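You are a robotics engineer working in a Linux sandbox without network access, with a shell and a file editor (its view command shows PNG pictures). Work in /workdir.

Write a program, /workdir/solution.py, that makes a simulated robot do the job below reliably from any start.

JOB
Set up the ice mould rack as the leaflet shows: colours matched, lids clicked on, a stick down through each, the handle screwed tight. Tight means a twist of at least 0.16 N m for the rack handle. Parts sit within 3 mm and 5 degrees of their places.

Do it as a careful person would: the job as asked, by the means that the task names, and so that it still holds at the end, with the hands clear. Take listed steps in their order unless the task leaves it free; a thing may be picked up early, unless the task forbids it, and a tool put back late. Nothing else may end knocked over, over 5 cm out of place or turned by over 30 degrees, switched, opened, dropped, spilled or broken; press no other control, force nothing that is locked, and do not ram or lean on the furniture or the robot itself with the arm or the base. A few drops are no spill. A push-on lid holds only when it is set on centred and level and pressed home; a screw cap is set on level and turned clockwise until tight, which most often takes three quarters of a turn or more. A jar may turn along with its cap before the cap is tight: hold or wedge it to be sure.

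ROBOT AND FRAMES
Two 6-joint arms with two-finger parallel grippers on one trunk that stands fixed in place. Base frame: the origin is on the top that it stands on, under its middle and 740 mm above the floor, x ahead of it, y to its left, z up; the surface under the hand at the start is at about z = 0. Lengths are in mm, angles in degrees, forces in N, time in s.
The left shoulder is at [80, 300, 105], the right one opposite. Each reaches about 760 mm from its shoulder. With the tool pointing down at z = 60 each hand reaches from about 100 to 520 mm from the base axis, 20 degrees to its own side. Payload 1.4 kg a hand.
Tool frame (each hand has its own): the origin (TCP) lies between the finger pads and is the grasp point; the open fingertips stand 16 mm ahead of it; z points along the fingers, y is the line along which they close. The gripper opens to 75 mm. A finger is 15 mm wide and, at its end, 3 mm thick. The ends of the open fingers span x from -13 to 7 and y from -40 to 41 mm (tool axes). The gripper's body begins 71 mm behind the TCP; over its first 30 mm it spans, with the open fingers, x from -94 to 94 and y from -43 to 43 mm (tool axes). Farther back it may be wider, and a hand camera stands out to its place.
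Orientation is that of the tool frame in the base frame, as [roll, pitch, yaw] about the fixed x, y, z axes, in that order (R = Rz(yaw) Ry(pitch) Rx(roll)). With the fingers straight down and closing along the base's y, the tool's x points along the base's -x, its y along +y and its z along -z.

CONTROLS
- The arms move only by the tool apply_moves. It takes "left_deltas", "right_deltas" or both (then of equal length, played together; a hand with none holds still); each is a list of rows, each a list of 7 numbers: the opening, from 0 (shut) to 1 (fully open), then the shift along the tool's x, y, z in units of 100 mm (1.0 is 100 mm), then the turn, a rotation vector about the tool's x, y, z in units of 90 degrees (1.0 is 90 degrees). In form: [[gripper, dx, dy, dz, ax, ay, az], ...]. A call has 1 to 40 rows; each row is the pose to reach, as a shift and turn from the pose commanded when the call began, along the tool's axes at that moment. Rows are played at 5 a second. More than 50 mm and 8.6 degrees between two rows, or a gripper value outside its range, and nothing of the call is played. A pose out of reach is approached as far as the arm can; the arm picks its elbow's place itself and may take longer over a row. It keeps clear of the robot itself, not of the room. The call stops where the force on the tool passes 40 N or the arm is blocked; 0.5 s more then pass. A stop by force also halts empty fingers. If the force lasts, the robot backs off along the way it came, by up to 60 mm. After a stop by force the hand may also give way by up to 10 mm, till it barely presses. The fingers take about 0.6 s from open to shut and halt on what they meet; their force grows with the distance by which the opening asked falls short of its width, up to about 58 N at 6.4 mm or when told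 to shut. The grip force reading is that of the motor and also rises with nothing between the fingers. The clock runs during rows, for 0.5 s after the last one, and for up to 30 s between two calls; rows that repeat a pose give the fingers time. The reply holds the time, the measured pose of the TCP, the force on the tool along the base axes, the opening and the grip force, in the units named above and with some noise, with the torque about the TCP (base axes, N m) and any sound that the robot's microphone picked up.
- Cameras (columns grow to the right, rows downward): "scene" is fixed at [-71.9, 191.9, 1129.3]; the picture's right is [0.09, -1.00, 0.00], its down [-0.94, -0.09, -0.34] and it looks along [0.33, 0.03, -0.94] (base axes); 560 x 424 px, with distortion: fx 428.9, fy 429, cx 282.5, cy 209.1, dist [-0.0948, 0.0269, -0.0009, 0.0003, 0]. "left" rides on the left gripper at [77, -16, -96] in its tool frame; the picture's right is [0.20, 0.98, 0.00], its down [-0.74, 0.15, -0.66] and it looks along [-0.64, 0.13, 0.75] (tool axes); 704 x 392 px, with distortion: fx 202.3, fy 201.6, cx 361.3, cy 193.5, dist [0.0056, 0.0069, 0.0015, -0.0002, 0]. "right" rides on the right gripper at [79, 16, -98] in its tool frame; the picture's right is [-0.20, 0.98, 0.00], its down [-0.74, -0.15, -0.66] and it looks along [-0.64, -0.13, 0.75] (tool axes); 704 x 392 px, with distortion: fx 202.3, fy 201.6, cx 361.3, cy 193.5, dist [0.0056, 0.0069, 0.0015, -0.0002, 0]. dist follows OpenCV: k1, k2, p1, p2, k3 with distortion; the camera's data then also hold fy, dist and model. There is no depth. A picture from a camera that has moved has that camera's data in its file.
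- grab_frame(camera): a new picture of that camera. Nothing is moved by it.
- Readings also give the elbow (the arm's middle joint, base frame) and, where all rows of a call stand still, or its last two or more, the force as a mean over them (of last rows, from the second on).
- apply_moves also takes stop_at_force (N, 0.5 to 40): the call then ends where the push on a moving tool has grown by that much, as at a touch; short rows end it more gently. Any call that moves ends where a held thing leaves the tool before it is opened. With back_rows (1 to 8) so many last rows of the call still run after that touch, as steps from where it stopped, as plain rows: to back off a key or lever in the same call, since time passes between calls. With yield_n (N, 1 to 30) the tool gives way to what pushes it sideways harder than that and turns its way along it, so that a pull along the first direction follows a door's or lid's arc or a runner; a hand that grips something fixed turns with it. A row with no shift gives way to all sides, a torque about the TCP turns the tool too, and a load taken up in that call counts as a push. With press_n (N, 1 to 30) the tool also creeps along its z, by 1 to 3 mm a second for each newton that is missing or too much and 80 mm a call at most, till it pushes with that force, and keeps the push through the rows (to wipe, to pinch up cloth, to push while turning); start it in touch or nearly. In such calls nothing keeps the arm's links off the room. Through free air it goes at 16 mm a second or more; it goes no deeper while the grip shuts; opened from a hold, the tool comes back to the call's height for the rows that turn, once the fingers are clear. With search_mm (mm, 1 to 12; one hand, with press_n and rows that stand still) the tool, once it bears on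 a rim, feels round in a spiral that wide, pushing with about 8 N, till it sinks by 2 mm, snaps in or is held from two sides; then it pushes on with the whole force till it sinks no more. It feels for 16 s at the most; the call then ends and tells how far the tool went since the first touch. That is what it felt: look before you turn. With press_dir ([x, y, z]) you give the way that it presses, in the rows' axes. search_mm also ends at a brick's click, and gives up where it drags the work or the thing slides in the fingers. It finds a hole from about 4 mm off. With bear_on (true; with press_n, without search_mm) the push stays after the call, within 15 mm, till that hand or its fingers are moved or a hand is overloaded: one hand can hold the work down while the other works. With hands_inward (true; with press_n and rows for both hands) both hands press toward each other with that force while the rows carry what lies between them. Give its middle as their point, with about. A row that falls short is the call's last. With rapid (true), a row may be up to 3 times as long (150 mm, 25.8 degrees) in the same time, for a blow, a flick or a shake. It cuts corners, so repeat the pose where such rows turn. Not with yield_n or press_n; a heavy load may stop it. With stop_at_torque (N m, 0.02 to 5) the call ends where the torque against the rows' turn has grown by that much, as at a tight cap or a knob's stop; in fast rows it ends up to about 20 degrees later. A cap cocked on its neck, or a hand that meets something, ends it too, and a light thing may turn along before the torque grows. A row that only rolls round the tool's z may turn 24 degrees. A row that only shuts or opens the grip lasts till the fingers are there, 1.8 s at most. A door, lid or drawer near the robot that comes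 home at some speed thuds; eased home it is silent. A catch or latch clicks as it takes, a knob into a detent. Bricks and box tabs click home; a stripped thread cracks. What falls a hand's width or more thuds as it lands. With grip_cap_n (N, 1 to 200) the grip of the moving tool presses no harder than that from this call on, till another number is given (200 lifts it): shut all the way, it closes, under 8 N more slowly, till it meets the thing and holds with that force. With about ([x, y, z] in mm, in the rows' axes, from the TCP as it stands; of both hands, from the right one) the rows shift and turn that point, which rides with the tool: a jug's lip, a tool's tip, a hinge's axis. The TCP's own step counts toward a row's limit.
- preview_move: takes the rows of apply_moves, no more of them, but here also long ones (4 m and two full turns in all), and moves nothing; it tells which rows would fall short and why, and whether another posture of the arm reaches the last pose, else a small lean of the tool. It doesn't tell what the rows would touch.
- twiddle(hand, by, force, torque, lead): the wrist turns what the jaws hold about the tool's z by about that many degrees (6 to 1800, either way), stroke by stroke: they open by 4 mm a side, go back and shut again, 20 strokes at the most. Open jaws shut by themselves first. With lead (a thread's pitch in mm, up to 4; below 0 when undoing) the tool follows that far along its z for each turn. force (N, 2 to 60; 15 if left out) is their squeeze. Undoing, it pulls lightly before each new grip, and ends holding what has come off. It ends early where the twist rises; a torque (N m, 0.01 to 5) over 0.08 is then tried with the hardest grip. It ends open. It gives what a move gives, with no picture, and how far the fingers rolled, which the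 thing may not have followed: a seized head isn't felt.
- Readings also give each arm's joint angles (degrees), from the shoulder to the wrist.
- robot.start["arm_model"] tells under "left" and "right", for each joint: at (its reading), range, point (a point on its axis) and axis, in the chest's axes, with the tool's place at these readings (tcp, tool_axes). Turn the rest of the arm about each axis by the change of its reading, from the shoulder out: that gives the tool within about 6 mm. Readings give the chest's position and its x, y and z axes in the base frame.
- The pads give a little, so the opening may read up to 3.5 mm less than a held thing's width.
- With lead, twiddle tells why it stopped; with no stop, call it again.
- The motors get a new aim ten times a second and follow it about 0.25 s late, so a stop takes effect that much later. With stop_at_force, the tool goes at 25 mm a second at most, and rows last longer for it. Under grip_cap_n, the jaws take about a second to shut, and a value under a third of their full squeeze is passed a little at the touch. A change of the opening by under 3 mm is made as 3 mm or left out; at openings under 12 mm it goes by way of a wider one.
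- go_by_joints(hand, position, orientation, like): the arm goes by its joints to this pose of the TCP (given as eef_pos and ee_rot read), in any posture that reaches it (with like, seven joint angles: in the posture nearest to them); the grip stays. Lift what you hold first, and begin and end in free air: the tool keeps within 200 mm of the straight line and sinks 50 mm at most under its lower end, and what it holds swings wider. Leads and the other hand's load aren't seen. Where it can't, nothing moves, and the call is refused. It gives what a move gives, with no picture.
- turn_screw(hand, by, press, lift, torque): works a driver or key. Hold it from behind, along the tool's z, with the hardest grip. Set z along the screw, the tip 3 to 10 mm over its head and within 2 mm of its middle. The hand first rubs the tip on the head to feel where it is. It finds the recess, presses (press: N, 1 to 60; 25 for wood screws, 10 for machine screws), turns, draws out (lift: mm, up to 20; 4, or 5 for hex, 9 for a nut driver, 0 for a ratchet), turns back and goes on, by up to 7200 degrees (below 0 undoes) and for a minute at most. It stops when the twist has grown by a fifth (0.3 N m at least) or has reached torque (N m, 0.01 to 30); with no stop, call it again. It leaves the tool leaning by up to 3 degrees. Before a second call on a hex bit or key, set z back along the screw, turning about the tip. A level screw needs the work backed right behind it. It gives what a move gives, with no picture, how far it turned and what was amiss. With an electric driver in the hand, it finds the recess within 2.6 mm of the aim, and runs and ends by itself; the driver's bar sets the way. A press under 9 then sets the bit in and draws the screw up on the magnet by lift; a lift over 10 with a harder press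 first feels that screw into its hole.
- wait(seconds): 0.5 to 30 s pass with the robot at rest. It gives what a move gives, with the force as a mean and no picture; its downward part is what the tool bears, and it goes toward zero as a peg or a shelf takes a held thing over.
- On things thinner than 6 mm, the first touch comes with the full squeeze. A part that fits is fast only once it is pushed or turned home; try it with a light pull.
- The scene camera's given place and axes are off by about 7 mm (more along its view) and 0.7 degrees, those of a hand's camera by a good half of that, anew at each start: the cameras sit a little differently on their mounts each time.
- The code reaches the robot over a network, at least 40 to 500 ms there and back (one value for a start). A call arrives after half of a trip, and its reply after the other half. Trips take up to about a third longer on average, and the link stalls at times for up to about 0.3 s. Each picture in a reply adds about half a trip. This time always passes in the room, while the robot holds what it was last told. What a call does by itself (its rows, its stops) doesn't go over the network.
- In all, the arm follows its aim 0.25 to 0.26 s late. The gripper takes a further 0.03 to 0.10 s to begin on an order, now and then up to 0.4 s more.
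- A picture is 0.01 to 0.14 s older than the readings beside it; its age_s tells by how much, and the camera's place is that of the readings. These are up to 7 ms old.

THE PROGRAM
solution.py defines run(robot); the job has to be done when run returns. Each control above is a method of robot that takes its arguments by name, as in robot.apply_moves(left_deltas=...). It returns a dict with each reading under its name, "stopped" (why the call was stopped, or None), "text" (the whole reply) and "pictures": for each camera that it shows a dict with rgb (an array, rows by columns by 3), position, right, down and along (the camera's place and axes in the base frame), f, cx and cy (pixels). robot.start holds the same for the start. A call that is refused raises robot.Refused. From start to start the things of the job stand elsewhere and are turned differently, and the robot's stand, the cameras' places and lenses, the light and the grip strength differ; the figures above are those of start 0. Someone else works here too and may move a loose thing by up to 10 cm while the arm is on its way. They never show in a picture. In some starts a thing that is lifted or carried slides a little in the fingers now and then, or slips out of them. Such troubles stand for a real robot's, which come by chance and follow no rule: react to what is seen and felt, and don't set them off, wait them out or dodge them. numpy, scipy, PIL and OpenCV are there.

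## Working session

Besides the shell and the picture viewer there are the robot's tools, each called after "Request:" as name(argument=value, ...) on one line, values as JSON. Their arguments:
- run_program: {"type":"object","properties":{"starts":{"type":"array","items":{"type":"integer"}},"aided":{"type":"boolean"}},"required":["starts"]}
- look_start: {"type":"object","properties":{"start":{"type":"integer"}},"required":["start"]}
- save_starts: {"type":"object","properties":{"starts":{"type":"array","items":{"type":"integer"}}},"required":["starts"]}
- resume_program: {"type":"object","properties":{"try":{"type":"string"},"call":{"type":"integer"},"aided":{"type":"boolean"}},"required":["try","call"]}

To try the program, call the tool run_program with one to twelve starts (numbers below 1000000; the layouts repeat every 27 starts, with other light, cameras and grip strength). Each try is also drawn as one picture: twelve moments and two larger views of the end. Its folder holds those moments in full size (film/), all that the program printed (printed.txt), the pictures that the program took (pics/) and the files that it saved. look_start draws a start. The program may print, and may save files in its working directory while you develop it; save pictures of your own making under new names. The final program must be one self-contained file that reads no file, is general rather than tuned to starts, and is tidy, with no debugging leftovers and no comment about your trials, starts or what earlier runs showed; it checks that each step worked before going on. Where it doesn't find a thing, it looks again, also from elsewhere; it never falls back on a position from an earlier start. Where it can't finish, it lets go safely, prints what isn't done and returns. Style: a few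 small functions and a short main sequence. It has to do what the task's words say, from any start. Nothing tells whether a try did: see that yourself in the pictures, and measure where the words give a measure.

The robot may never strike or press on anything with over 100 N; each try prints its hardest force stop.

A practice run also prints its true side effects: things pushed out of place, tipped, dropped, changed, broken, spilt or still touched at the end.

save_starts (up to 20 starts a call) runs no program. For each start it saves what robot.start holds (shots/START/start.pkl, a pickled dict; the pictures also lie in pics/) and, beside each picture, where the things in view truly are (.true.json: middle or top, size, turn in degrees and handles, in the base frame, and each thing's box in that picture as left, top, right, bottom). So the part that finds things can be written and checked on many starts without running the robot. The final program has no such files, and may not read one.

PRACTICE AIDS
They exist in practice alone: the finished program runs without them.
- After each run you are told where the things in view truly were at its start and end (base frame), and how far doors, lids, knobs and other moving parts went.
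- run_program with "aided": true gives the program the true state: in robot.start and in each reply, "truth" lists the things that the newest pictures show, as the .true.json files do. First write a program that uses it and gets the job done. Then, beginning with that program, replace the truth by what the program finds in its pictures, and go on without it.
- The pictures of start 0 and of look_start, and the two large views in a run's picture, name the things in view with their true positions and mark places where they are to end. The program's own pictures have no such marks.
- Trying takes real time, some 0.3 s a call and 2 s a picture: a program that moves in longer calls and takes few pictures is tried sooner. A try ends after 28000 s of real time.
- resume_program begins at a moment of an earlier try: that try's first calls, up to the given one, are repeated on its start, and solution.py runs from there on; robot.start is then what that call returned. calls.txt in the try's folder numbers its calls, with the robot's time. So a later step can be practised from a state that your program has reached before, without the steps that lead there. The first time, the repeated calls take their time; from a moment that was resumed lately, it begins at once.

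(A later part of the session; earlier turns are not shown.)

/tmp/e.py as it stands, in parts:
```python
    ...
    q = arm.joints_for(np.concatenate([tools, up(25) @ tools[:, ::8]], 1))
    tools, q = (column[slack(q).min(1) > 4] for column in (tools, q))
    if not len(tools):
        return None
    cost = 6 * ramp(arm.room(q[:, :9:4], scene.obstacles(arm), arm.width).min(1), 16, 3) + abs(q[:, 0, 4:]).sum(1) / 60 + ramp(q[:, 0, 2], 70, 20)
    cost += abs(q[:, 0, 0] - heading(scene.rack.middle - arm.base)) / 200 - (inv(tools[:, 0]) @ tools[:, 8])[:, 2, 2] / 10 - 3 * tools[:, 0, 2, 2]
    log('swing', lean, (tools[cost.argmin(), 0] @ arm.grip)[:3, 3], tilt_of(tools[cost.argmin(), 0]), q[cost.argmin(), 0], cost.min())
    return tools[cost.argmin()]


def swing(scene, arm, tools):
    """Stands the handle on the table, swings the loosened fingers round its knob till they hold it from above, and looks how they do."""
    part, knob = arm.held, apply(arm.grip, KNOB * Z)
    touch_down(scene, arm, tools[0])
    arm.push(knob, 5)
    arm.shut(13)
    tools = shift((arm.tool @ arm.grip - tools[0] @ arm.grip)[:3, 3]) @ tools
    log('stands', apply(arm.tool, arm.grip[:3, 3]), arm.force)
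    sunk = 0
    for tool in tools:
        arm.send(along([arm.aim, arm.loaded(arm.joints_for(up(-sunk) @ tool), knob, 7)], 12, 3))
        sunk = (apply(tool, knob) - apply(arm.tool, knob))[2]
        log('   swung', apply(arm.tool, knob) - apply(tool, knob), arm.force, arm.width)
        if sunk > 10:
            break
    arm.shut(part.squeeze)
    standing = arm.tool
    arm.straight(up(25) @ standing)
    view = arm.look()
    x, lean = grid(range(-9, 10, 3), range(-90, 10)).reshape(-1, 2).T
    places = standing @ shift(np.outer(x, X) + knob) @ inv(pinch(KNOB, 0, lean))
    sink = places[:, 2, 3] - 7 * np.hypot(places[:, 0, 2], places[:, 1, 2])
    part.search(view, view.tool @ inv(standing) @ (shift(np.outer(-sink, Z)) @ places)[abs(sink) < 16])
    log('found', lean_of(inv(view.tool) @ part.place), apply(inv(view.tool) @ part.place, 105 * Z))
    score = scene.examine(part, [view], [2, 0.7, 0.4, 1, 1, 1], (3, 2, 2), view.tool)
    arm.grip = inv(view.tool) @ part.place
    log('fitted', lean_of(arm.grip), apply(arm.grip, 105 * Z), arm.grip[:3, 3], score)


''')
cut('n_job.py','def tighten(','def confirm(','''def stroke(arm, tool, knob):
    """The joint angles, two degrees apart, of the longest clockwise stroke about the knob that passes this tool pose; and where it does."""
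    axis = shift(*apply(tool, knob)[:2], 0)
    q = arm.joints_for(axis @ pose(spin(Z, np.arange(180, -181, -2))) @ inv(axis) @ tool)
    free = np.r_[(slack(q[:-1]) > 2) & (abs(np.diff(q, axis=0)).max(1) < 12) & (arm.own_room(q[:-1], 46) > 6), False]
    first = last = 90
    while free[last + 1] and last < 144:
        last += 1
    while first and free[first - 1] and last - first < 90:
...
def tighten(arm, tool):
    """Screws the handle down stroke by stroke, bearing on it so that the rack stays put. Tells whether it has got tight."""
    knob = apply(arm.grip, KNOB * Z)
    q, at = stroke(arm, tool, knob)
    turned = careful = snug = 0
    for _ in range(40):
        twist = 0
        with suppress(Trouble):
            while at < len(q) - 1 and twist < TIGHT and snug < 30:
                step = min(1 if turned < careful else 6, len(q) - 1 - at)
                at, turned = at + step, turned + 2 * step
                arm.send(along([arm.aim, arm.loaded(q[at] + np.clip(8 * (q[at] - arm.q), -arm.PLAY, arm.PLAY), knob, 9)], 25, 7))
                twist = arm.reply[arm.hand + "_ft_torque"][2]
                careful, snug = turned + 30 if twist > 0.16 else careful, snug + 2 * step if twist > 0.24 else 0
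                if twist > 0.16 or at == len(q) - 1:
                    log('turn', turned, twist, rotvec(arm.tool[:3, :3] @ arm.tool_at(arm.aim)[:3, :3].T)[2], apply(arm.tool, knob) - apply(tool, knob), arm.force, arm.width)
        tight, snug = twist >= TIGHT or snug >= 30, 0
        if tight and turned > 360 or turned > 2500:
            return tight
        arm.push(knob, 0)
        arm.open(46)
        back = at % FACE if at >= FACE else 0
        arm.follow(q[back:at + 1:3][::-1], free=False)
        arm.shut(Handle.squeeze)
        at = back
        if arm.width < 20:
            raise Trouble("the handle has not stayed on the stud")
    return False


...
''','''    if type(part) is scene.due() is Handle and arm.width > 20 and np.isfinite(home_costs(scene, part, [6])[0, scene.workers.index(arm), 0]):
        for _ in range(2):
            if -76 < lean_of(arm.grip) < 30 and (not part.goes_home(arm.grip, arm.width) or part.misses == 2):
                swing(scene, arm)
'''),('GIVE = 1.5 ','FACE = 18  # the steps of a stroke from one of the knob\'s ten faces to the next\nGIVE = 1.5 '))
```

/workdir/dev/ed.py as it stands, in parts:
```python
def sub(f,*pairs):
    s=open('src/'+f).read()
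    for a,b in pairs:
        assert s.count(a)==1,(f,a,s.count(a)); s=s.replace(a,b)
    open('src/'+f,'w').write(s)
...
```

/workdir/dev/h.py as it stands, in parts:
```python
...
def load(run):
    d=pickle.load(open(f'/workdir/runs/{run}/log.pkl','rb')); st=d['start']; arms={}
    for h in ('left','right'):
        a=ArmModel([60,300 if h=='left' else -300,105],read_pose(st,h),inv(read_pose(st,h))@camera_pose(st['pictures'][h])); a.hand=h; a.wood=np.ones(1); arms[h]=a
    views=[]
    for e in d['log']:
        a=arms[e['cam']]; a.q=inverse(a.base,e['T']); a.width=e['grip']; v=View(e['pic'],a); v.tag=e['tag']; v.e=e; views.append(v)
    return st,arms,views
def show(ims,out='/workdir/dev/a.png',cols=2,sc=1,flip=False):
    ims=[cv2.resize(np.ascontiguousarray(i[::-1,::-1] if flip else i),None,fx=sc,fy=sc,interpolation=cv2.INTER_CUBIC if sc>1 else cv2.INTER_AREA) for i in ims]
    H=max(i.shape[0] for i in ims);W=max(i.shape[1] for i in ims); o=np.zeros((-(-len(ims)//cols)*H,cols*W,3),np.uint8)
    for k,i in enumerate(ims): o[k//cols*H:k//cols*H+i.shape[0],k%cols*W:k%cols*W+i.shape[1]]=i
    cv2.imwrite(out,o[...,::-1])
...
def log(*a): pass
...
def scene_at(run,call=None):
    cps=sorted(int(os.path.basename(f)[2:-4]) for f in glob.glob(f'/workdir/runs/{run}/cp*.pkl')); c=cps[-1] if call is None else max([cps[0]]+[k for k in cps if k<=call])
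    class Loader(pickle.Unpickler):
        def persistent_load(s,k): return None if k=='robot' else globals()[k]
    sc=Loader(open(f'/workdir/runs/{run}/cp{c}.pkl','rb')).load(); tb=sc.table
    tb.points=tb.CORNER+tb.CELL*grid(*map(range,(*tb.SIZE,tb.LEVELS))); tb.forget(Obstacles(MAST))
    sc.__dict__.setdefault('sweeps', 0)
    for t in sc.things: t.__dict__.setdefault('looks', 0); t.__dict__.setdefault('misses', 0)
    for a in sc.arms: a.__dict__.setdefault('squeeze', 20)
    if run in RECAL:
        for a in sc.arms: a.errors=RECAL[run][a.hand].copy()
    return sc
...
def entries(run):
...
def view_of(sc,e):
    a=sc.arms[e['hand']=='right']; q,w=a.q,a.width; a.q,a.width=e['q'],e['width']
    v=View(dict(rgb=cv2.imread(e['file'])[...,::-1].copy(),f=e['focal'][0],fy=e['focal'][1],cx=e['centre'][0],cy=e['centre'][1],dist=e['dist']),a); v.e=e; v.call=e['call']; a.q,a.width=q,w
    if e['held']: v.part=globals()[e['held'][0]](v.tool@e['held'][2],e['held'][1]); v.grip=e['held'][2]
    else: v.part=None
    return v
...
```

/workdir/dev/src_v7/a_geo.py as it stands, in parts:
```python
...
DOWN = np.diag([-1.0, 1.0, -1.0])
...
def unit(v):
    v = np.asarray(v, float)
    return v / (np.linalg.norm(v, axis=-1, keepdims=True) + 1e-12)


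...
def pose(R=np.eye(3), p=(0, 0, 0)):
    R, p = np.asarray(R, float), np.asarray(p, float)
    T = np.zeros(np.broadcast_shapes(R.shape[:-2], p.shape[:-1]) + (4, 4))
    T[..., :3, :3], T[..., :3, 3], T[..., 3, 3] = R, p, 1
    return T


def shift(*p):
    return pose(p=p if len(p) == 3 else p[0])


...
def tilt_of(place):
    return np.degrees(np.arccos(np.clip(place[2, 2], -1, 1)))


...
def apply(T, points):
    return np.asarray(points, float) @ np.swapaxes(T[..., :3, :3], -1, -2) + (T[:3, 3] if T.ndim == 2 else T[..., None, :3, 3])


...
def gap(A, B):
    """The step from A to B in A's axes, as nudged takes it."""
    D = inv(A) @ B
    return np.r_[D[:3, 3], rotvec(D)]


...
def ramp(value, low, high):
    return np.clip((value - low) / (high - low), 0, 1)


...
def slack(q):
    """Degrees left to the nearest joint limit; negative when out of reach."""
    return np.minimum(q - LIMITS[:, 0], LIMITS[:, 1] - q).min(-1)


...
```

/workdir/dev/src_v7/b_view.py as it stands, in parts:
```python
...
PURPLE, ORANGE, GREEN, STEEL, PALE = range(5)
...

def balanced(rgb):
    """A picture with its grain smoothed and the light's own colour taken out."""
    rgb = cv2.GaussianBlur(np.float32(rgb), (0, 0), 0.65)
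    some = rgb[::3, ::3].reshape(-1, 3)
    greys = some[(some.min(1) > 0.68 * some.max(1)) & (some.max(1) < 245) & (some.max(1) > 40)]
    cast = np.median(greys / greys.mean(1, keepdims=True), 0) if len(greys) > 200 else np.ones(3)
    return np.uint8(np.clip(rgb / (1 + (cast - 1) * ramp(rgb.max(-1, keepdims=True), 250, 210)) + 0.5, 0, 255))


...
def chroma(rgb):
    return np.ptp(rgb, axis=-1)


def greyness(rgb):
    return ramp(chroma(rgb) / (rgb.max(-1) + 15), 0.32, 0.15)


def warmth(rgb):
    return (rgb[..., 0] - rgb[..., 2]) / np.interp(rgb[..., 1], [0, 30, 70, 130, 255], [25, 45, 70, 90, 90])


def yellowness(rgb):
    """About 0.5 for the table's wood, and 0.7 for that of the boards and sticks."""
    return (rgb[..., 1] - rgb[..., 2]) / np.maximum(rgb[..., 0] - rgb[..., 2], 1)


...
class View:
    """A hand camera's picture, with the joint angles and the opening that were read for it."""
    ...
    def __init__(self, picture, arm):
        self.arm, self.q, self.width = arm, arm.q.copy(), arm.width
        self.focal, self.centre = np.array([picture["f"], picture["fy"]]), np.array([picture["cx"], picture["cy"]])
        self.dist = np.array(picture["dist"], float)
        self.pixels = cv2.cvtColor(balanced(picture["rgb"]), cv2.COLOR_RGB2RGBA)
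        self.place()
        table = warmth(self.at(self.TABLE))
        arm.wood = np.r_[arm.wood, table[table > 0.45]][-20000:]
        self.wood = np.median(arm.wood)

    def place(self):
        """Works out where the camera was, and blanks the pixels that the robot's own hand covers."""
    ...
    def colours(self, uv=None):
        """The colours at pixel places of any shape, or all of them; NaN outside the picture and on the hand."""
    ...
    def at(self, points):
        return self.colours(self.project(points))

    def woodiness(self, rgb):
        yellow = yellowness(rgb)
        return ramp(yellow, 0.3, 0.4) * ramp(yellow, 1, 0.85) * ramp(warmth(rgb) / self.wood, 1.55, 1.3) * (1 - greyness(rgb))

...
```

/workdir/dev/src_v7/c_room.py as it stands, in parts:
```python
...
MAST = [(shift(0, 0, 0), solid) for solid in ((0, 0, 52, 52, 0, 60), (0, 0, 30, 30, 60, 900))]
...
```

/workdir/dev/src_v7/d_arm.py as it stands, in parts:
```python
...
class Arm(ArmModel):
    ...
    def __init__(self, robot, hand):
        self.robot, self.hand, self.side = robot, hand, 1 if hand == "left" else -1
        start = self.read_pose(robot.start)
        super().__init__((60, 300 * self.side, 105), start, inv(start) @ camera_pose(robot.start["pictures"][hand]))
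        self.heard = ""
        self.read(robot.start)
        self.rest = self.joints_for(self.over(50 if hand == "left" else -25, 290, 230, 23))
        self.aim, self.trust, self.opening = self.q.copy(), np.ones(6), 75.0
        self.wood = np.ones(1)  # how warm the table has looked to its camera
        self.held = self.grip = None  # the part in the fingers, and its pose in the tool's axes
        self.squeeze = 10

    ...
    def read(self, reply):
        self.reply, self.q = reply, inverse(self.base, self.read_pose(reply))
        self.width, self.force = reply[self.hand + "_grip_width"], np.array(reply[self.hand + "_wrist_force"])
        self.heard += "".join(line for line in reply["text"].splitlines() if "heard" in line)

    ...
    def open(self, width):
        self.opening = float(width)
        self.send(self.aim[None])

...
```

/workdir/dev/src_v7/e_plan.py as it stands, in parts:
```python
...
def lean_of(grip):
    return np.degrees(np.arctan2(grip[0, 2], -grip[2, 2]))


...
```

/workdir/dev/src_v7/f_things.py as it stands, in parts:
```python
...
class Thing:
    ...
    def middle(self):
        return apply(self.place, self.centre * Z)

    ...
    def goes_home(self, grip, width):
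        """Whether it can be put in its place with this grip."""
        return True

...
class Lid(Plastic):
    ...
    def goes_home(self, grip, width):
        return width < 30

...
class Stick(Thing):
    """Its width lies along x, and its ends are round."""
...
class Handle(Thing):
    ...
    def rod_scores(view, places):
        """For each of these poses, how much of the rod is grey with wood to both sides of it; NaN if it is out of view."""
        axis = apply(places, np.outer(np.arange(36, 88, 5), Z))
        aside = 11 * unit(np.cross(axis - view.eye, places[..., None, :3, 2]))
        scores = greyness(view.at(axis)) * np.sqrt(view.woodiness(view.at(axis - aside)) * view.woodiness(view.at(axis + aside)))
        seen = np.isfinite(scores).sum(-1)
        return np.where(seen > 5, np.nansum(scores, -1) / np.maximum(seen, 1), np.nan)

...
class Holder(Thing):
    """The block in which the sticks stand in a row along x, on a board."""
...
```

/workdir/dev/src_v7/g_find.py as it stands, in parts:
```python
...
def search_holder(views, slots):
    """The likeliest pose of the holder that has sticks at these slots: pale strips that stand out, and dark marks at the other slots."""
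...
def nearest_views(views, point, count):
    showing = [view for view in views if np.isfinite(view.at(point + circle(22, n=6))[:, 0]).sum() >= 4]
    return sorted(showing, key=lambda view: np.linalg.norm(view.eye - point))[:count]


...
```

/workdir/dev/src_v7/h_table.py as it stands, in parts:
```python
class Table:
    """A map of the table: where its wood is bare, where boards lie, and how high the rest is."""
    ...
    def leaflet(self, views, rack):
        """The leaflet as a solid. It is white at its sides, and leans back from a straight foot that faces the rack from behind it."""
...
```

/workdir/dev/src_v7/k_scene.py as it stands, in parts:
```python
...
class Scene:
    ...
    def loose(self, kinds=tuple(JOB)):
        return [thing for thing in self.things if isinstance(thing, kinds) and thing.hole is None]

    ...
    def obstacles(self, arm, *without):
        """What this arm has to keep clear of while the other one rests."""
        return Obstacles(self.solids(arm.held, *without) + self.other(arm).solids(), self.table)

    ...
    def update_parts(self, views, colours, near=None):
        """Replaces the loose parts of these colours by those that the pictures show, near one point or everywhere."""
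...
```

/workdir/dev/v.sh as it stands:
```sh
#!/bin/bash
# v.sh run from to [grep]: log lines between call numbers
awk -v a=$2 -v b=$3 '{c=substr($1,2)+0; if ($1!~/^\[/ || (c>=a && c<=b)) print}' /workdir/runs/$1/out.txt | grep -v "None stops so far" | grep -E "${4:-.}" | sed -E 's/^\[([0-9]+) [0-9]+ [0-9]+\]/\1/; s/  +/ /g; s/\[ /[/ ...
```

```bash
cd /workdir/dev; python3 - <<'EOF'
s=open('/tmp/e.py').read()
a=s.index("    tools, q = (column[slack(q).min(1) > 4]"); b=s.index("def swing(scene, arm, tools)")
s=s[:a]+'''    tools, q = (column[slack(q).min(1) > 4] for column in (tools, q))
    room = arm.room(q[:, :9:4], scene.obstacles(arm), arm.width).min(1) if len(tools) else np.zeros(1)
    if room.max() < 4:
        return None
    q, ahead = q[:, 0], tools[:, 0, 2, 2]
    cost = 4 * ramp(room, 16, 4) + 99 * (room < 4) + abs(q[:, 4:]).sum(1) / 60 + ramp(q[:, 2], 70, 20) + abs(q[:, 0] - arm.q[0]) / 300 - 6 * ahead
    log('swing', lean, (tools[cost.argmin(), 0] @ arm.grip)[:3, 3], tilt_of(tools[cost.argmin(), 0] @ pose(DOWN)), q[cost.argmin()], room[cost.argmin()])
    return tools[cost.argmin()]


'''+s[b:]
s=s.replace('''arm.grip[:3, 3], score)


\'\'\')''','''arm.grip[:3, 3], score)


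def upright(scene, arm):
    """Gets the knob of the held handle into the fingers from above. One that keeps missing the stud is stood on the table and looked at again."""
    part = arm.held
    for again in (part.misses % 3 == 2, False):
        if -76 < lean_of(arm.grip) < 30 and (again or not part.goes_home(arm.grip, arm.width)) and (tools := plan_swing(scene, arm)) is not None:
            swing(scene, arm, tools)


\'\'\')''')
s=s.replace('''        for _ in range(2):
            if -76 < lean_of(arm.grip) < 30 and (not part.goes_home(arm.grip, arm.width) or part.misses == 2):
                swing(scene, arm)
''','''        upright(scene, arm)
''').replace("if tight and turned > 360 or turned > 2500:","if (tight and turned > 360) or turned > 2500:")
open('/tmp/e.py','w').write(s)
EOF
PYTHONPATH=. python3 /tmp/e.py && cat t69.py && cat > t73.py <<'EOF'
from h import *
# handle colouring statistics in survey views
for s in range(120,132):
    run=f'030_start{s}'; sc=scene_at(run,0); c0=min(int(os.path.basename(f)[2:-4]) for f in glob.glob(f'/workdir/runs/{run}/cp*.pkl'))
    H=sc.loose(Handle); 
    if not H: print(s,'none'); continue
    h=max(H,key=lambda p:p.score); V=[view_of(sc,e) for e in entries(run) if e['call']<=c0]
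    for v in V: v.wood=np.median(v.arm.wood)
    out=[]
    for v in nearest_views(V,h.middle,4):
        axis=apply(h.place,np.outer(np.arange(36,88,5),Z)); aside=11*unit(np.cross(axis-v.eye,h.place[:3,2]))
        w=[np.nanmedian(warmth(v.at(axis+k*aside))) for k in (0,-1,1)]
        out.append('%.2f/%.2f/%.2f s%.2f'%(*w,h.rod_scores(v,h.place)))
    print(s,len(H),h.middle.round(),'%.2f'%h.score,' | '.join(out))
EOF
python3 t73.py 2>&1 | grep -v Warn | grep -v "return\|func"
```

```text
from h import *
ims=[]
for s in range(120,132):
    run=f'030_start{s}'; c=calls_of(run,'check handle')
    for c in c[:2 if s in (126,127) else 1]:
        sc,v=before(run,c); p=sc.loose(Handle)
        if not p: continue
        p=max(p,key=lambda p:p.score); sco=sc.examine(p,[v]); im=big(v,2); u=np.nan_to_num(v.project(apply(p.place,60*Z)),nan=200); x=int(np.clip(u[0]-100,0,504)); y=int(np.clip(u[1]-100,0,192))
        im=np.ascontiguousarray(im[2*y:2*y+400,2*x:2*x+400]); cv2.putText(im,f'{s} {c} {sco:.2f} a{p.agreement(v):.2f}',(5,20),0,.6,(0,0,255),2); ims.append(im)
show(ims,cols=4,sc=.9)
  w=[np.nanmedian(warmth(v.at(axis+k*aside))) for k in (0,-1,1)]
120 1 [439. 106.  13.] 0.67 -0.03/0.82/0.76 s1.00 | 0.07/0.90/0.84 s1.00 | nan/nan/nan snan | -0.01/0.91/0.70 s1.00
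121 1 [291. 587.  26.] 0.37 0.02/0.50/0.71 s0.51 | 0.01/0.71/0.92 s0.81 | 0.16/0.73/0.72 s0.69 | 0.19/0.49/0.71 s0.41
122 1 [269. 273.  24.] 0.75 0.22/0.77/0.78 s0.84 | 0.07/0.82/0.78 s0.88 | 0.26/0.87/0.79 s0.78 | 0.10/0.71/0.99 s0.67
123 1 [448. 366.  19.] 0.61 0.00/0.66/0.60 s0.73 | -0.01/0.76/0.71 s0.93 | 0.06/0.71/0.47 s0.73 | -0.04/0.46/0.48 s0.51
124 1 [141. 584.  20.] 0.76 -0.19/0.87/0.69 s1.00 | 0.10/0.82/0.71 s1.00 | 0.07/0.81/0.70 s1.00 | 0.43/0.97/0.68 s0.39
125 1 [213. 521.  28.] 0.80 -0.12/0.73/0.79 s0.96 | -0.32/0.60/0.63 s0.64 | -0.04/0.89/0.98 s0.87 | -0.07/0.79/0.90 s0.98
126 none
127 1 [355. 660.  14.] 0.51 0.13/0.77/0.78 s0.89 | -0.19/0.59/0.51 s0.65 | 0.02/0.66/0.62 s0.79 | -0.18/0.72/0.66 s0.62
128 1 [437. 584.  23.] 0.58 -0.10/0.69/0.70 s0.93 | -0.51/-0.35/-0.34 s0.24 | -0.10/0.62/0.64 s0.55 | 0.00/0.62/0.66 s0.73
129 1 [383. 383.  17.] 0.67 0.03/0.73/0.77 s0.89 | 0.19/0.87/0.82 s0.93 | 0.19/0.80/0.87 s0.85 | 0.31/0.79/0.80 s0.84
130 1 [503. 541.  15.] 0.76 0.04/0.84/0.96 snan | 0.10/0.87/0.83 s0.91 | -0.02/0.29/0.66 s0.14 | 0.17/0.68/0.86 s0.90
131 1 [172. 590.  17.] 0.51 0.10/0.63/0.64 s0.71 | -0.19/0.63/0.41 s0.30 | -0.18/0.64/0.58 s0.76 | -0.09/0.68/0.74 s0.77
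```

```bash
cd /workdir/dev; cat > t74.py <<'EOF'
from h import *
def wood2(self, rgb):
    yellow = yellowness(rgb)
    return ramp(yellow, 0.3, 0.4) * ramp(yellow, 1.12, 0.98) * ramp(warmth(rgb) / self.wood, 1.55, 1.3) * ramp(chroma(rgb) / (rgb.max(-1) + 15), 0.12, 0.22)
ims=[]
for s,P in ((126,None),(127,None),(121,None)):
    run=f'030_start{s}'; sc=scene_at(run,0); c0=min(int(os.path.basename(f)[2:-4]) for f in glob.glob(f'/workdir/runs/{run}/cp*.pkl'))
    late=[p for p in scene_at(run).loose(Handle)]; P=late[0].middle; print(s,P)
    V=[view_of(sc,e) for e in entries(run) if e['call']<=c0]
    for v in nearest_views(V,P,2)[:1+(s==126)]:
        rgb=v.colours(); a=np.nan_to_num(v.woodiness(rgb)); b=np.nan_to_num(wood2(v,rgb))
        ims+= [v.pixels[...,:3].copy(), np.uint8(255*np.dstack([a,b,a]))]
show(ims,cols=2,sc=.8)
EOF
python3 t74.py
```

```text
Traceback (most recent call last):
  File "/workdir/dev/t74.py", line 8, in <module>
    late=[p for p in scene_at(run).loose(Handle)]; P=late[0].middle; print(s,P)
                                                     ~~~~^^^
IndexError: list index out of range
```

View /workdir/dev/a.png

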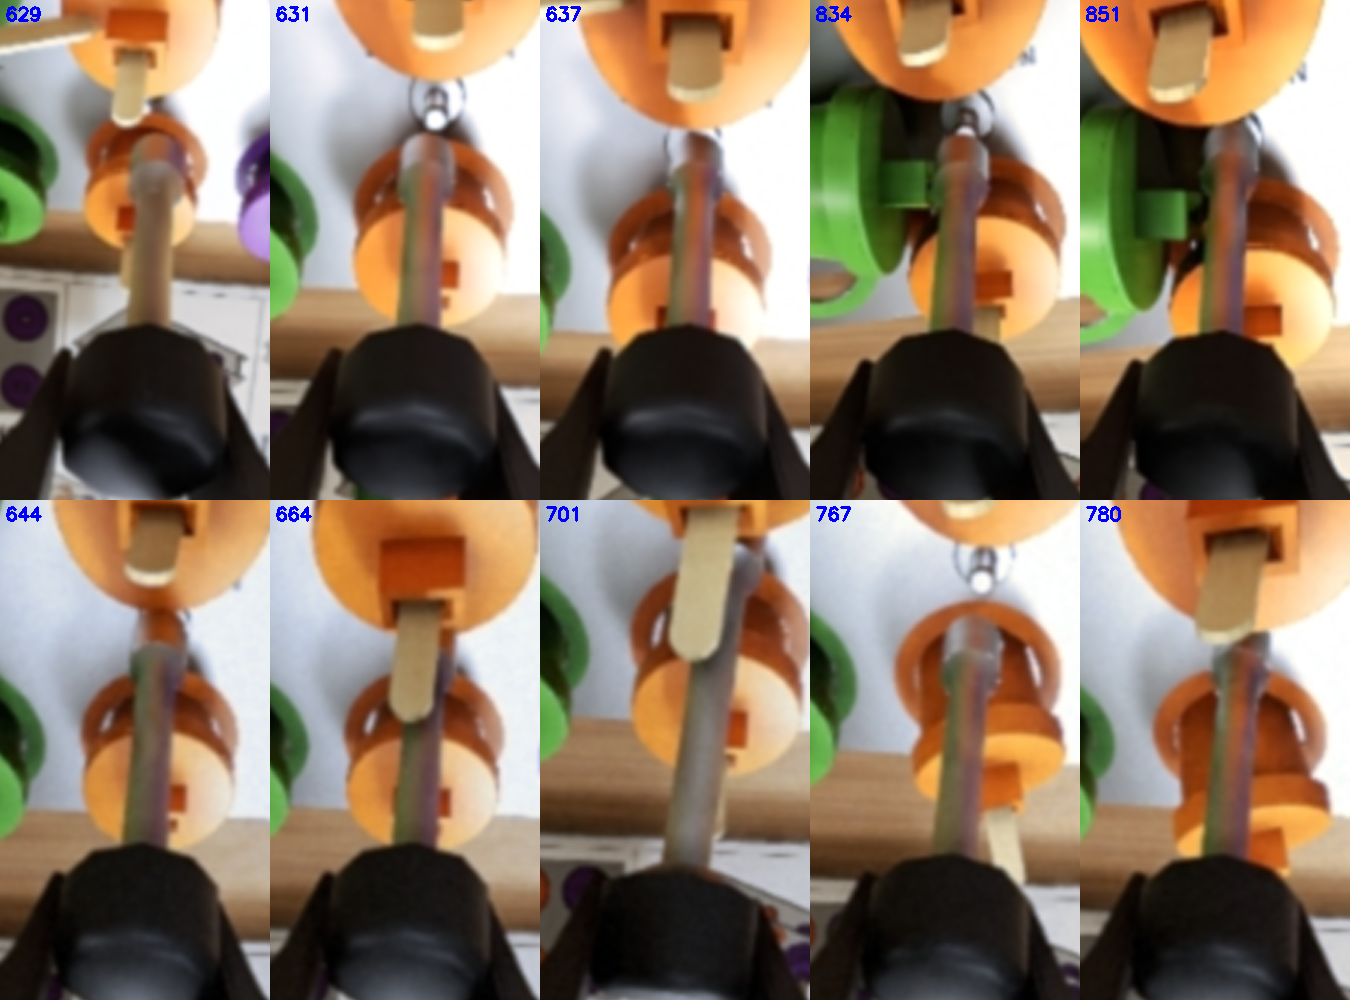

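```bash
cd /workdir/dev; ./v.sh 030_start126 0 9999 "handle" | head -3 | cut -c1-150; sed -i 's/late=\[p for p in scene_at(run).loose(Handle)\]; P=late\[0\].middle; print(s,P)/P=sc.loose(Handle)[0].middle if s!=126 else before(run,calls_of(run,"check handle")[0])[0].loose(Handle)[0].middle; print(s,P)/' t74.py; python3 t74.py && echo ok
```

```text
580 swept handle [364 575 24] t82 0.35
583 check handle [363.1 574.3 22.5] 80.44 0.04
633 swept handle [364 574 23] t80 0.38
126 [364.33 574.63  23.52]
127 [355.37 659.91  13.51]
121 [290.72 586.94  26.3 ]
ok
```

View /workdir/dev/a.png

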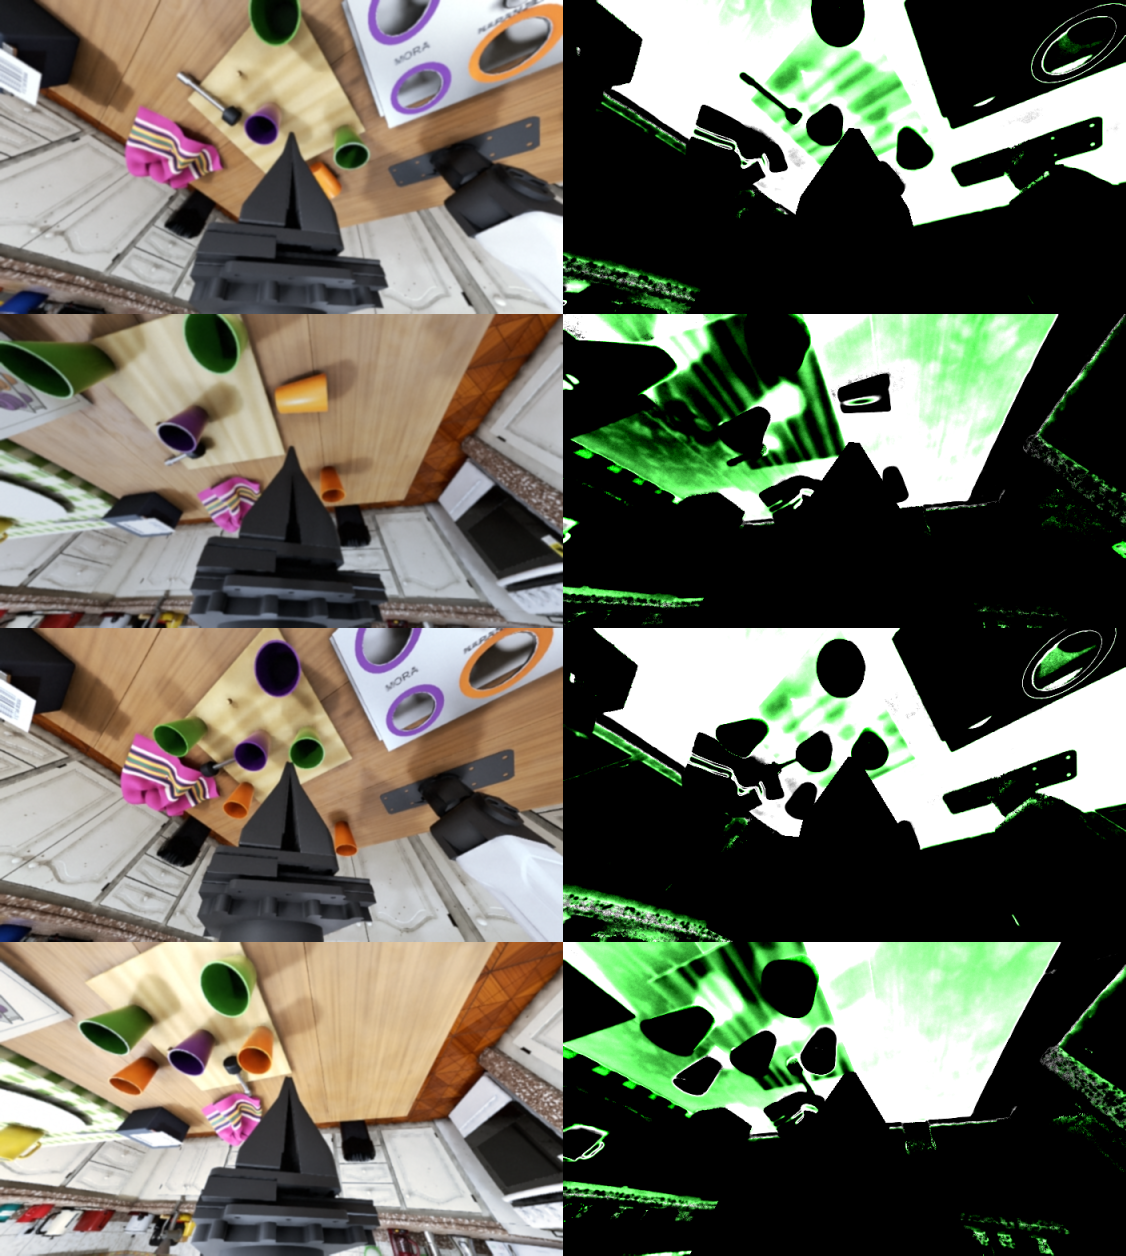

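```bash
cd /workdir/dev; cat > t75.py <<'EOF'
from h import *
def cast_of(rgb):
    rgb = cv2.GaussianBlur(np.float32(rgb), (0, 0), 0.65)
    some = rgb[::3, ::3].reshape(-1, 3)
    greys = some[(some.min(1) > 0.68 * some.max(1)) & (some.max(1) < 245) & (some.max(1) > 40)]
    return np.median(greys / greys.mean(1, keepdims=True), 0)
for s in (126,121,127,124):
    run=f'030_start{s}'; sc=scene_at(run,0); E=[e for e in entries(run) if e['hand']=='left']; rows=[]
    for e in E[:20:2]+E[25::12]:
        v=view_of(sc,e); raw=cv2.imread(e['file'])[...,::-1].copy(); c=cast_of(raw)
        bal=v.at(View.TABLE).reshape(-1,3); v.pixels[...,:3]=raw; t=v.at(View.TABLE).reshape(-1,3); ok=(warmth(bal)>0.45)&(warmth(bal)<1.05)&(yellowness(bal)<0.7)&(bal.max(1)<245)
        m=np.median(t[ok]/t[ok][:,1:2],0); b=np.median(bal[ok]/bal[ok][:,1:2],0)
        rows.append([c[0]/c[1],c[2]/c[1],m[0],m[2],b[0],b[2]])
    rows=np.array(rows); print(s); print((100*rows.T).round().astype(int))
EOF
python3 t75.py 2>&1 | cut -c1-150
```

```text
/workdir/dev/t75.py:12: RuntimeWarning: divide by zero encountered in divide
  m=np.median(t[ok]/t[ok][:,1:2],0); b=np.median(bal[ok]/bal[ok][:,1:2],0)
/workdir/dev/t75.py:12: RuntimeWarning: invalid value encountered in divide
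  m=np.median(t[ok]/t[ok][:,1:2],0); b=np.median(bal[ok]/bal[ok][:,1:2],0)
/workdir/dev/t75.py:14: RuntimeWarning: invalid value encountered in cast
  rows=np.array(rows); print(s); print((100*rows.T).round().astype(int))
numpy/_core/fromnumeric.py:3860: RuntimeWarning: Mean o
  return _methods._mean(a, axis=axis, dtype=dtype,
numpy/_core/_methods.py:136: RuntimeWarning: invalid va
  ret = um.true_divide(
126
[[                 101                  100                  102                  100                  100                   99                   99  
                    99                  101                  100                   99                  103                  100                  100  
                   102                   99                  100                   99]
 [                  95                   96                   94                   97                   97                   97                   98  
                    97                   94                   96                   97                   93                   96                   96  
                    93                   97                   96                   98]
 [                 131                  129                  122                  123                  127                  126                  125  
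                   130                  121                  128                  130                  135                  128                  127  
                   131                  122                  119                  133]
 [                  65                   64                   75                   72                   73                   70                   72  
                    67                   73 -9223372036854775808 -9223372036854775808                   63                   71                   65  
                    65                   73                   73                   66]
 [                 129                  128                  120                  122                  127                  127                  126  
                   132                  119                  128                  131                  131                  128                  127  
                   128                  122                  119                  134]
 [                  68                   67                   80                   74                   75                   72                   74  
                    69                   78 -9223372036854775808                   69                   68                   74                   68  
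                    70                   76                   77                   67]]
121
[[103 102 103 104 102 101 102 103 102 100 102 102 102 101 103 102 102 102 102 102]
 [ 96  96  95  97  97  97  97  96  96 100  95  96  98 100  96  95  96  97  97  96]
 [131 127 116 118 128 124 126 128 135 129 117 129 133 130 119 133 131 132 132 130]
 [ 65  66  79  76  73  71  72  66  65  67  79  66  66  69  76  65  65  67  67  66]
 [127 124 114 116 126 122 124 124 133 129 114 126 131 129 117 130 128 129 130 127]
 [ 68  69  82  78  76  74  74  69  68  67  82  69  68  69  78  69  68  69  68  68]]
127
[[                 101                  100                  102                  100                   99                   99                  100  
                    99                  102                  101                   99                  101                   99                  101  
                   101                  105                   99                   99                   99                   99]
 [                  96                   96                   94                   98                   97                   97                   98  
                    98                   95                   95                   98                   98                   98                   94  
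                    94                   88                   96                   96                   96                   96]
 [                 133                  130                  117                  122                  128                  123                  128  
                   131                  123                  131                  132                  135                  123                  136  
                   133 -9223372036854775808                  117                  117                  117                  117]
 [                  63                   63                   76                   72                   72                   69                   69  
                    66                   76                   61                   63                   66                   72                   63  
                    64 -9223372036854775808                   74                   74                   74                   74]
 [                 132                  130                  115                  123                  130                  124                  128  
                   132                  120                  129                  133                  134                  124                  135  
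                   131 -9223372036854775808                  118                  118                  118                  118]
 [                  66                   66                   82                   73                   74                   71                   71  
                    67                   80                   65                   65                   67                   73                   68  
                    68 -9223372036854775808                   77                   77                   77                   77]]
124
[[                 107                  107                  107                  107                  106                  107                  106  
                   106                  106                  106                  107                  107                  110                  107  
                   107                  107                  106]
 [                  91                   91                   90                   92                   92                   91                   92  
                    92                   92                   92                   90                   91                   87                   92  
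                    92                   92                   93]
 [                 144                  138                  125                  130                  138                  138                  139  
                   144                  138                  134                  146                  146                  148                  145  
                   130                  130                  131]
 [                  59                   59                   72                   70                   67                   63                   67  
                    61                   66 -9223372036854775808                   62 -9223372036854775808 -9223372036854775808 -9223372036854775808  
                    69                   69                   68]
 [                 134                  129                  116                  122                  130                  130                  130  
                   136                  130                  126                  138                  136                  135                  135  
                   122                  123                  124]
 [                  65                   65                   78                   76                   73                   69                   72  
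                    67                   71                   66                   68                   67                   66 -9223372036854775808  
                    75                   74                   73]]
```

```bash
cd /workdir/dev; cat > /tmp/e.py <<'EOF'
from ed import *
sub('b_view.py',('''def balanced(rgb):
    """A picture with its grain smoothed and the light's own colour taken out."""''','''def balanced(rgb, casts):
    """A picture with its grain smoothed and the camera's colour cast taken out, which is told by the greys in its pictures so far."""'''),
('''    cast = np.median(greys / greys.mean(1, keepdims=True), 0) if len(greys) > 200 else np.ones(3)
''','''    casts.append(np.median(greys / greys.mean(1, keepdims=True), 0) if len(greys) > 200 else np.ones(3))
    cast = np.median(casts, 0)
'''),('balanced(picture["rgb"])','balanced(picture["rgb"], arm.casts)'),
('ramp(yellow, 1, 0.85) * ramp(warmth(rgb) / self.wood, 1.55, 1.3) * (1 - greyness(rgb))','ramp(yellow, 1.2, 1) * ramp(warmth(rgb) / self.wood, 1.55, 1.3) * ramp(greyness(rgb), 1, 0.45)'))
sub('d_arm.py',("        self.wood = np.ones(1)  # how warm the table has looked to its camera\n","        self.wood, self.casts = np.ones(1), []  # how warm the table has looked to its camera, and how the greys have\n"))
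sub('f_things.py',('''is grey with wood to both sides of it;''','''is colder in colour than the wood to both sides of it;'''),
('''        scores = greyness(view.at(axis)) * np.sqrt(view.woodiness(view.at(axis - aside)) * view.woodiness(view.at(axis + aside)))
''','''        rod, flanks = view.at(axis), np.minimum(warmth(view.at(axis - aside)), warmth(view.at(axis + aside)))
        scores = ramp(greyness(rod), 0, 0.5) * ramp(flanks - np.maximum(warmth(rod), 0), 0.1, 0.35)
'''))
EOF
PYTHONPATH=. python3 /tmp/e.py; sed -i "s/a.__dict__.setdefault('squeeze', 20)/a.__dict__.setdefault('squeeze', 20); a.__dict__.setdefault('casts', [])/" h.py x_dev.py; sed -i "s/a.hand=h; a.wood=np.ones(1)/a.hand=h; a.casts=[]; a.wood=np.ones(1)/" h.py
cat > t76.py <<'EOF'
from h import *
import warnings; warnings.simplefilter('ignore')
# rerun the survey's finding on saved pictures and compare with truth
for run in sys.argv[1:]:
    s=int(run.split('start')[1]); sc=scene_at(run,0); c0=min(int(os.path.basename(f)[2:-4]) for f in glob.glob(f'/workdir/runs/{run}/cp*.pkl'))
    for a in sc.arms: a.wood=np.ones(1); a.casts=[]
    V=[view_of(sc,e) for e in entries(run) if e['call']<=c0]; old=sc.loose((Mould,Lid,Handle)); ob=sc.table.bare.sum(); oh=sc.holder.place; ol=sc.fixed[-1][0]
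    rack=sc.rack.place
    sc.holder, sc.table = Holder(search_holder(V, Holder.slots), PALE), Table(V)
    sc.fixed = MAST + [sc.table.leaflet(V, rack)]
    sc.things = [sc.rack, sc.holder] + [Stick(sc.holder.place @ shift(slot * X), PALE) for slot in Holder.slots]
    sc.update_parts(V, (PURPLE, ORANGE, GREEN, STEEL)); new=sc.loose((Mould,Lid,Handle))
    def d(L): return ' '.join(f'{k.__name__[0]}'+','.join('%d'%min(9,10*p.score) for p in sorted(L,key=lambda p:-p.score) if type(p) is k) for k in (Mould,Lid,Handle))
    print(s,d(old),'->',d(new),'bare',ob,sc.table.bare.sum(),'holder',gap(oh,sc.holder.place)[[0,1,5]].round(),'leaf',gap(ol,sc.fixed[-1][0])[:2].round(),flush=True)
EOF
(python3 t76.py 030_start{120,121,122,123,124,125} > /tmp/o1 2>&1 & python3 t76.py 030_start{126,127,128,129,130,131} > /tmp/o2 2>&1; wait); cat /tmp/o1 /tmp/o2; W=140 ./v.sh 030_start120 230 999 "choose|check|TROUBLE|shut|hover|relocated|no way|swept" | tail -42
```

```text
120 M9,9,8,8,8,7,4,4,3,3,3 L9,9,9,9,8,7 H6 -> M9,9,8,8,8,7,4,3,3,3,3 L9,9,9,9,8,6,3 H6 bare 7393 7839 holder [0. 0. 0.] leaf [-6. -0.]
121 M9,8,8,8,8,7,4,3 L9,9,9,9,8,7,3 H3 -> M8,8,8,8,8,8,4,4,3 L9,9,9,9,8,7,3 H4 bare 7003 7348 holder [3. 0. 1.] leaf [0. 0.]
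122 M8,8,8,7,7,5,4,4,3 L9,9,9,9,7,7 H7 -> M9,8,7,7,7,4,4,4,3,3,3 L9,9,9,9,7,7 H7 bare 6951 7193 holder [3. 0. 0.] leaf [0. 5.]
123 M9,8,8,8,8,7,5,3,3,3 L9,9,9,8,8,7 H6 -> M8,8,8,8,8,7,4,4,3 L9,9,9,9,9,8 H5 bare 7093 7422 holder [3. 0. 0.] leaf [0. 0.]
124 M8,8,8,8,7,7,3,3 L9,9,9,9,8,4,3 H7 -> M8,8,8,8,7,7,4,3 L9,9,9,9,8,7,4 H7 bare 7038 7181 holder [0. 0. 0.] leaf [0. 0.]
125 M9,9,9,8,8,7,4,4,3,3 L9,9,9,8,8,8 H8 -> M9,9,8,8,8,7,4,4,3 L9,9,9,9,8,8 H7 bare 7381 7665 holder [ 0.  0. -1.] leaf [ 1. 10.]
126 M8,8,8,7,7,6,5,4,3 L9,9,8,8,7,7 H -> M8,8,7,7,7,6,5,4,3 L9,9,9,8,8,7,4,3,3 H bare 6792 7199 holder [ 0. -3.  0.] leaf [ 1. -0.]
127 M9,9,8,8,8,7,4,3 L9,9,9,9,9,8,4 H5 -> M9,9,8,8,8,7,5,4,3,3 L9,9,9,9,8,7 H4 bare 7127 7495 holder [-3.  0.  0.] leaf [0. 0.]
128 M9,9,8,8,8,8,4,3,3,3 L9,9,9,9,8,6,3 H5 -> M9,9,8,8,8,8,4,3,3 L9,9,9,9,7,6,3 H6 bare 7331 7531 holder [0. 0. 0.] leaf [0. 0.]
129 M9,9,8,8,8,7,3 L9,9,9,9,4,4,3 H6 -> M9,8,8,8,8,7,3,3 L9,9,9,8,6,6,3 H6 bare 7911 8269 holder [0. 3. 0.] leaf [0. 0.]
130 M8,8,8,8,8,7,5,4,3,3 L9,9,8,8,7,7 H7 -> M8,8,8,8,8,8,4,4,4,3 L9,9,8,8,8,7 H7 bare 7067 7264 holder [0. 0. 0.] leaf [5. 5.]
131 M9,9,8,8,8,7,5,3,3 L9,9,9,8,7,7,4 H5 -> M9,9,8,8,8,7,4,3,3 L9,9,9,8,8,7,3 H4 bare 7320 7619 holder [3. 0. 0.] leaf [0. 0.]
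371 check orange lid [442.8 -74.6 12.2] 11.27 0.76
371 choose orange lid [443.7 -74.6 11. ] 10.05 right 2 3
373 hover orange lid [1.6 -2.3 -2. -1.4 0.8 -2.4] 0.45
376 shut 18.70 11.50 [4.8 1.1 1.2 0.1 0.9 -0.1] [1.8 1.4 3.3]
378 TROUBLE the orange lid was not caught
378 choose orange lid [442.2 -72.2 9.3] 8.82 right 17 None
380 check orange lid [445.3 -74.1 11.5] 10.72 0
387 relocated orange mould [50 776 20] t86 0.34 | orange mould [637 -159 18] t76 0.33 | orange lid [445 -75 12] t11 0.89
387 choose orange lid [444.9 -74.7 12.4] 11.22 right 2 3
389 check orange lid [446.1 -75.1 11.9] 10.62 0.76
389 choose orange lid [446. -75. 12.2] 10.71 right 17 None
391 hover orange lid [0.3 1.3 -0.7 -1. 1.9 3. ] 0
391 TROUBLE the orange lid is not where it was
391 choose orange lid [444.8 -73.9 11.8] 10.58 right 17 None
393 check orange lid [441.2 -73.2 16.3] 11.99 0
400 relocated orange mould [50 776 20] t86 0.34 | orange mould [637 -159 18] t76 0.33 | orange lid [445 -75 11] t11 0.87
400 choose orange lid [445.3 -74.6 11.3] 10.90 right 2 3
402 check orange lid [446.4 -75.4 11.3] 10.07 0.65
402 choose orange lid [447. -75.5 9.5] 8.11 right 17 None
404 hover orange lid [3.1 0.9 -0.2 -0.9 -0.6 -0.7] 0
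404 TROUBLE the orange lid is not where it was
404 choose orange lid [443.9 -75.4 9.8] 8.28 right 17 None
406 check orange lid [444.2 -73.3 11.2] 9.31 0.65
413 relocated handle [437 109 15] t86 0.65
413 TROUBLE the handle seemed to be gone
413 choose orange lid [445. -73.1 10.8] 9.87 right 2 3
415 hover orange lid [-1. 0.7 -1.1 -0.3 0.4 4.6] 0.29
418 shut 20.00 11.50 [2.6 -0. 1. -0.1 0.7 0.4] [1.3 0.8 2.7]
420 TROUBLE the orange lid was not caught
420 choose orange lid [445.5 -74.1 9.6] 9.42 right 2 3
422 check orange lid [443.8 -73.6 12.4] 9.62 0
429 relocated orange mould [50 776 20] t86 0.34 | orange mould [637 -159 18] t76 0.33 | orange lid [445 -76 11] t10 0.84
429 choose orange lid [445.2 -75.5 11.3] 10.18 right 2 3
431 check orange lid [446.2 -75.6 11.1] 9.73 0.68
431 choose orange lid [446.1 -75.5 10.5] 9.22 right 17 None
433 hover orange lid [1. 0.4 -0.2 0.3 -1.9 -2.5] 0
433 TROUBLE the orange lid is not where it was
433 choose orange lid [445.3 -75.4 10.4] 10.93 right 17 None
435 check orange lid [445.5 -76. 13.2] 12.08 0
442 relocated orange mould [50 776 20] t86 0.34 | orange mould [637 -159 18] t76 0.33 | orange lid [445 -76 12] t11 0.83
442 choose orange lid [445.2 -75.9 12.3] 10.66 right 2 3
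444 check orange lid [446.5 -76.2 11.3] 9.78 0.72
```

```bash
cd /workdir/runs; grep -H -E "LOST|thud|left the|slipped|leaves" 0[123]*/out.txt | sed -E 's/\/out.txt:\[([0-9]+) [0-9]+ [0-9]+\]/ \1/; s/  +/ /g' | cut -c1-190 | head -30; for r in 026_* 030_* 031*; do echo -n "$r:$(grep -c '\] shut' $r/out.txt) "; done
```

```text
016_start0 199 >> apply_moves stopped in row 1 (left hand): the held thing left the tool; the commanded pose is now the measured one stopped in row 1 (left hand): the held thing left the too
024_start8 155 >> apply_moves stopped in row 24 (left hand): the held thing left the tool; the commanded pose is now the measured one stopped in row 24 (left hand): the held thing left the t
024_start8 155 TROUBLE stopped in row 24 (left hand): the held thing left the tool; the commanded pose is now the measured one
024_start8 156 LOST handle [ 70.7 643.8 87.5]
024_start8 237 LOST handle [284.4 246.5 166.2]
026_start118 325 >> apply_moves stopped in row 10 (left hand): the held thing left the tool; the commanded pose is now the measured one stopped in row 10 (left hand): the held thing left the
026_start118 325 TROUBLE stopped in row 10 (left hand): the held thing left the tool; the commanded pose is now the measured one
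026_start118 326 LOST orange lid [241.9 482. 99.3]
026_start118 413 >> apply_moves stopped in row 4 (left hand): the held thing left the tool; the commanded pose is now the measured one stopped in row 4 (left hand): the held thing left the t
026_start119 348 >> apply_moves stopped in row 18 (left hand): the held thing left the tool; the commanded pose is now the measured one heard: thud | stopped in row 18 (left hand): the held 
026_start119 348 TROUBLE stopped in row 18 (left hand): the held thing left the tool; the commanded pose is now the measured one
026_start119 349 LOST green lid [263.8 411.5 165.5]
026_start119 404 >> apply_moves stopped in row 20 (left hand): the held thing left the tool; the commanded pose is now the measured one stopped in row 20 (left hand): the held thing left the
026_start119 404 TROUBLE stopped in row 20 (left hand): the held thing left the tool; the commanded pose is now the measured one
026_start119 405 LOST green lid [241. 446.1 161.7]
030_start121 89 >> apply_moves stopped in row 5 (left hand): the held thing left the tool; the commanded pose is now the measured one stopped in row 5 (left hand): the held thing left the to
030_start121 89 TROUBLE stopped in row 5 (left hand): the held thing left the tool; the commanded pose is now the measured one
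030_start121 90 LOST green mould [255.2 420.1 142.1]
030_start122 207 >> apply_moves stopped in row 7 (left hand): the held thing left the tool; the commanded pose is now the measured one stopped in row 7 (left hand): the held thing left the t
030_start122 207 TROUBLE stopped in row 7 (left hand): the held thing left the tool; the commanded pose is now the measured one
030_start129 577 >> apply_moves stopped in row 2 (left hand): the held thing left the tool; the commanded pose is now the measured one the left tool went since the first touch: [-2.6, -5.4, 
030_start129 579 LOST stick [228.4 176.5 166.1]
030_start131 577 >> apply_moves stopped in row 39 (left hand): the held thing left the tool; the commanded pose is now the measured one heard: thud | stopped in row 39 (left hand): the held 
030_start131 577 TROUBLE stopped in row 39 (left hand): the held thing left the tool; the commanded pose is now the measured one
030_start131 578 LOST handle [185.8 -35.9 162.9]
026_start108:24 026_start109:19 026_start110:31 026_start111:100 026_start112:11 026_start113:0 026_start114:99 026_start115:5 026_start116:13 026_start117:9 026_start118:14 026_start119:29 030_start120:13 030_start121:19 030_start122:4 030_start123:22 030_start124:18 030_start125:21 030_start126:18 030_start127:18 030_start128:19 030_start129:21 030_start130:18 030_start131:20 031_start123:8 
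```

```bash
cd /workdir/dev; grep -H -E "TROUBLE" ../runs/030*/out.txt | sed -E 's/.*start([0-9]+)\/out.txt:\[([0-9]+) [0-9]+ [0-9]+\] TROUBLE/\1/; s/[0-9]+ N/N/; s/row [0-9]+/row/; s/(purple|orange|green) //' | cut -c1-110 | sort | uniq -c | grep -v stick; c=$(grep -n "force" ../runs/030_start125/out.txt | grep TROUBLE | head -1 | sed -E 's/.*\[([0-9]+) .*/\1/'); W=230 ./v.sh 030_start125 $((c-12)) $((c+3)); c=$(grep -l "did not get there" ../runs/030*/out.txt); echo $c
```

```text
      1 120 the handle seemed to be gone
      5 120 the lid is not where it was
      2 120 the lid was not caught
      1 121 stopped in row (left hand): the held thing left the tool; the commanded pose is now the measured one
      1 122 stopped in row (left hand): the held thing left the tool; the commanded pose is now the measured one
      2 122 the arm did not get there
      1 122 the handle seemed to be gone
      1 122 the mould did not go in
      1 122 the mould is not where it was
      4 122 there is no place to look from
      1 125 stopped in row (right hand): the force on the tool passed its limit at N (the readings are from after the 
      1 125 the lid did not go in
      8 125 the rack is not where it was
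      1 127 the handle is not where it was
      2 128 the arm did not get there
      1 128 the arm fell short
      1 128 the handle cannot be put anywhere with this grip
      3 128 the handle did not go in
      1 128 the handle seemed to be gone
      2 129 the arm did not get there
      1 130 the mould is not where it was
      1 131 stopped in row (left hand): the held thing left the tool; the commanded pose is now the measured one
      1 131 the rack is not where it was
481 swept green lid [521 -7 4] t2 0.76 | purple lid [455 742 5] t12 0.34
481 choose green lid [521.2 -6.7 4.3] 1.75 right 1 5
484 check green lid [516.3 -1.3 5.2] 0.28 0.99
484 choose green lid [516.4 -1.1 4.8] 0.14 right 1 5
486 hover green lid [-4.8 -0.4 -3.6 0.9 0.9 1.5] 0.85
487 >> apply_moves stopped in row 2 (right hand): the force on the tool passed its limit at 40 N (the readings are from after the stop); the commanded pose is now the measured one stops so far: 1, the hardest at 40 N | stopped in 
487 TROUBLE stopped in row 2 (right hand): the force on the tool passed its limit at 40 N (the readings are from after the stop); the commanded pose is now the measured one
487 choose green lid [511.9 -2.2 1.2] 1.22 right 1 5
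489 check green lid [514.7 -0.6 4.2] 0.74 0.86
489 choose green lid [514.7 -0.7 4.4] 0.72 right 1 5
../runs/030_start122/out.txt ../runs/030_start128/out.txt ../runs/030_start129/out.txt
```

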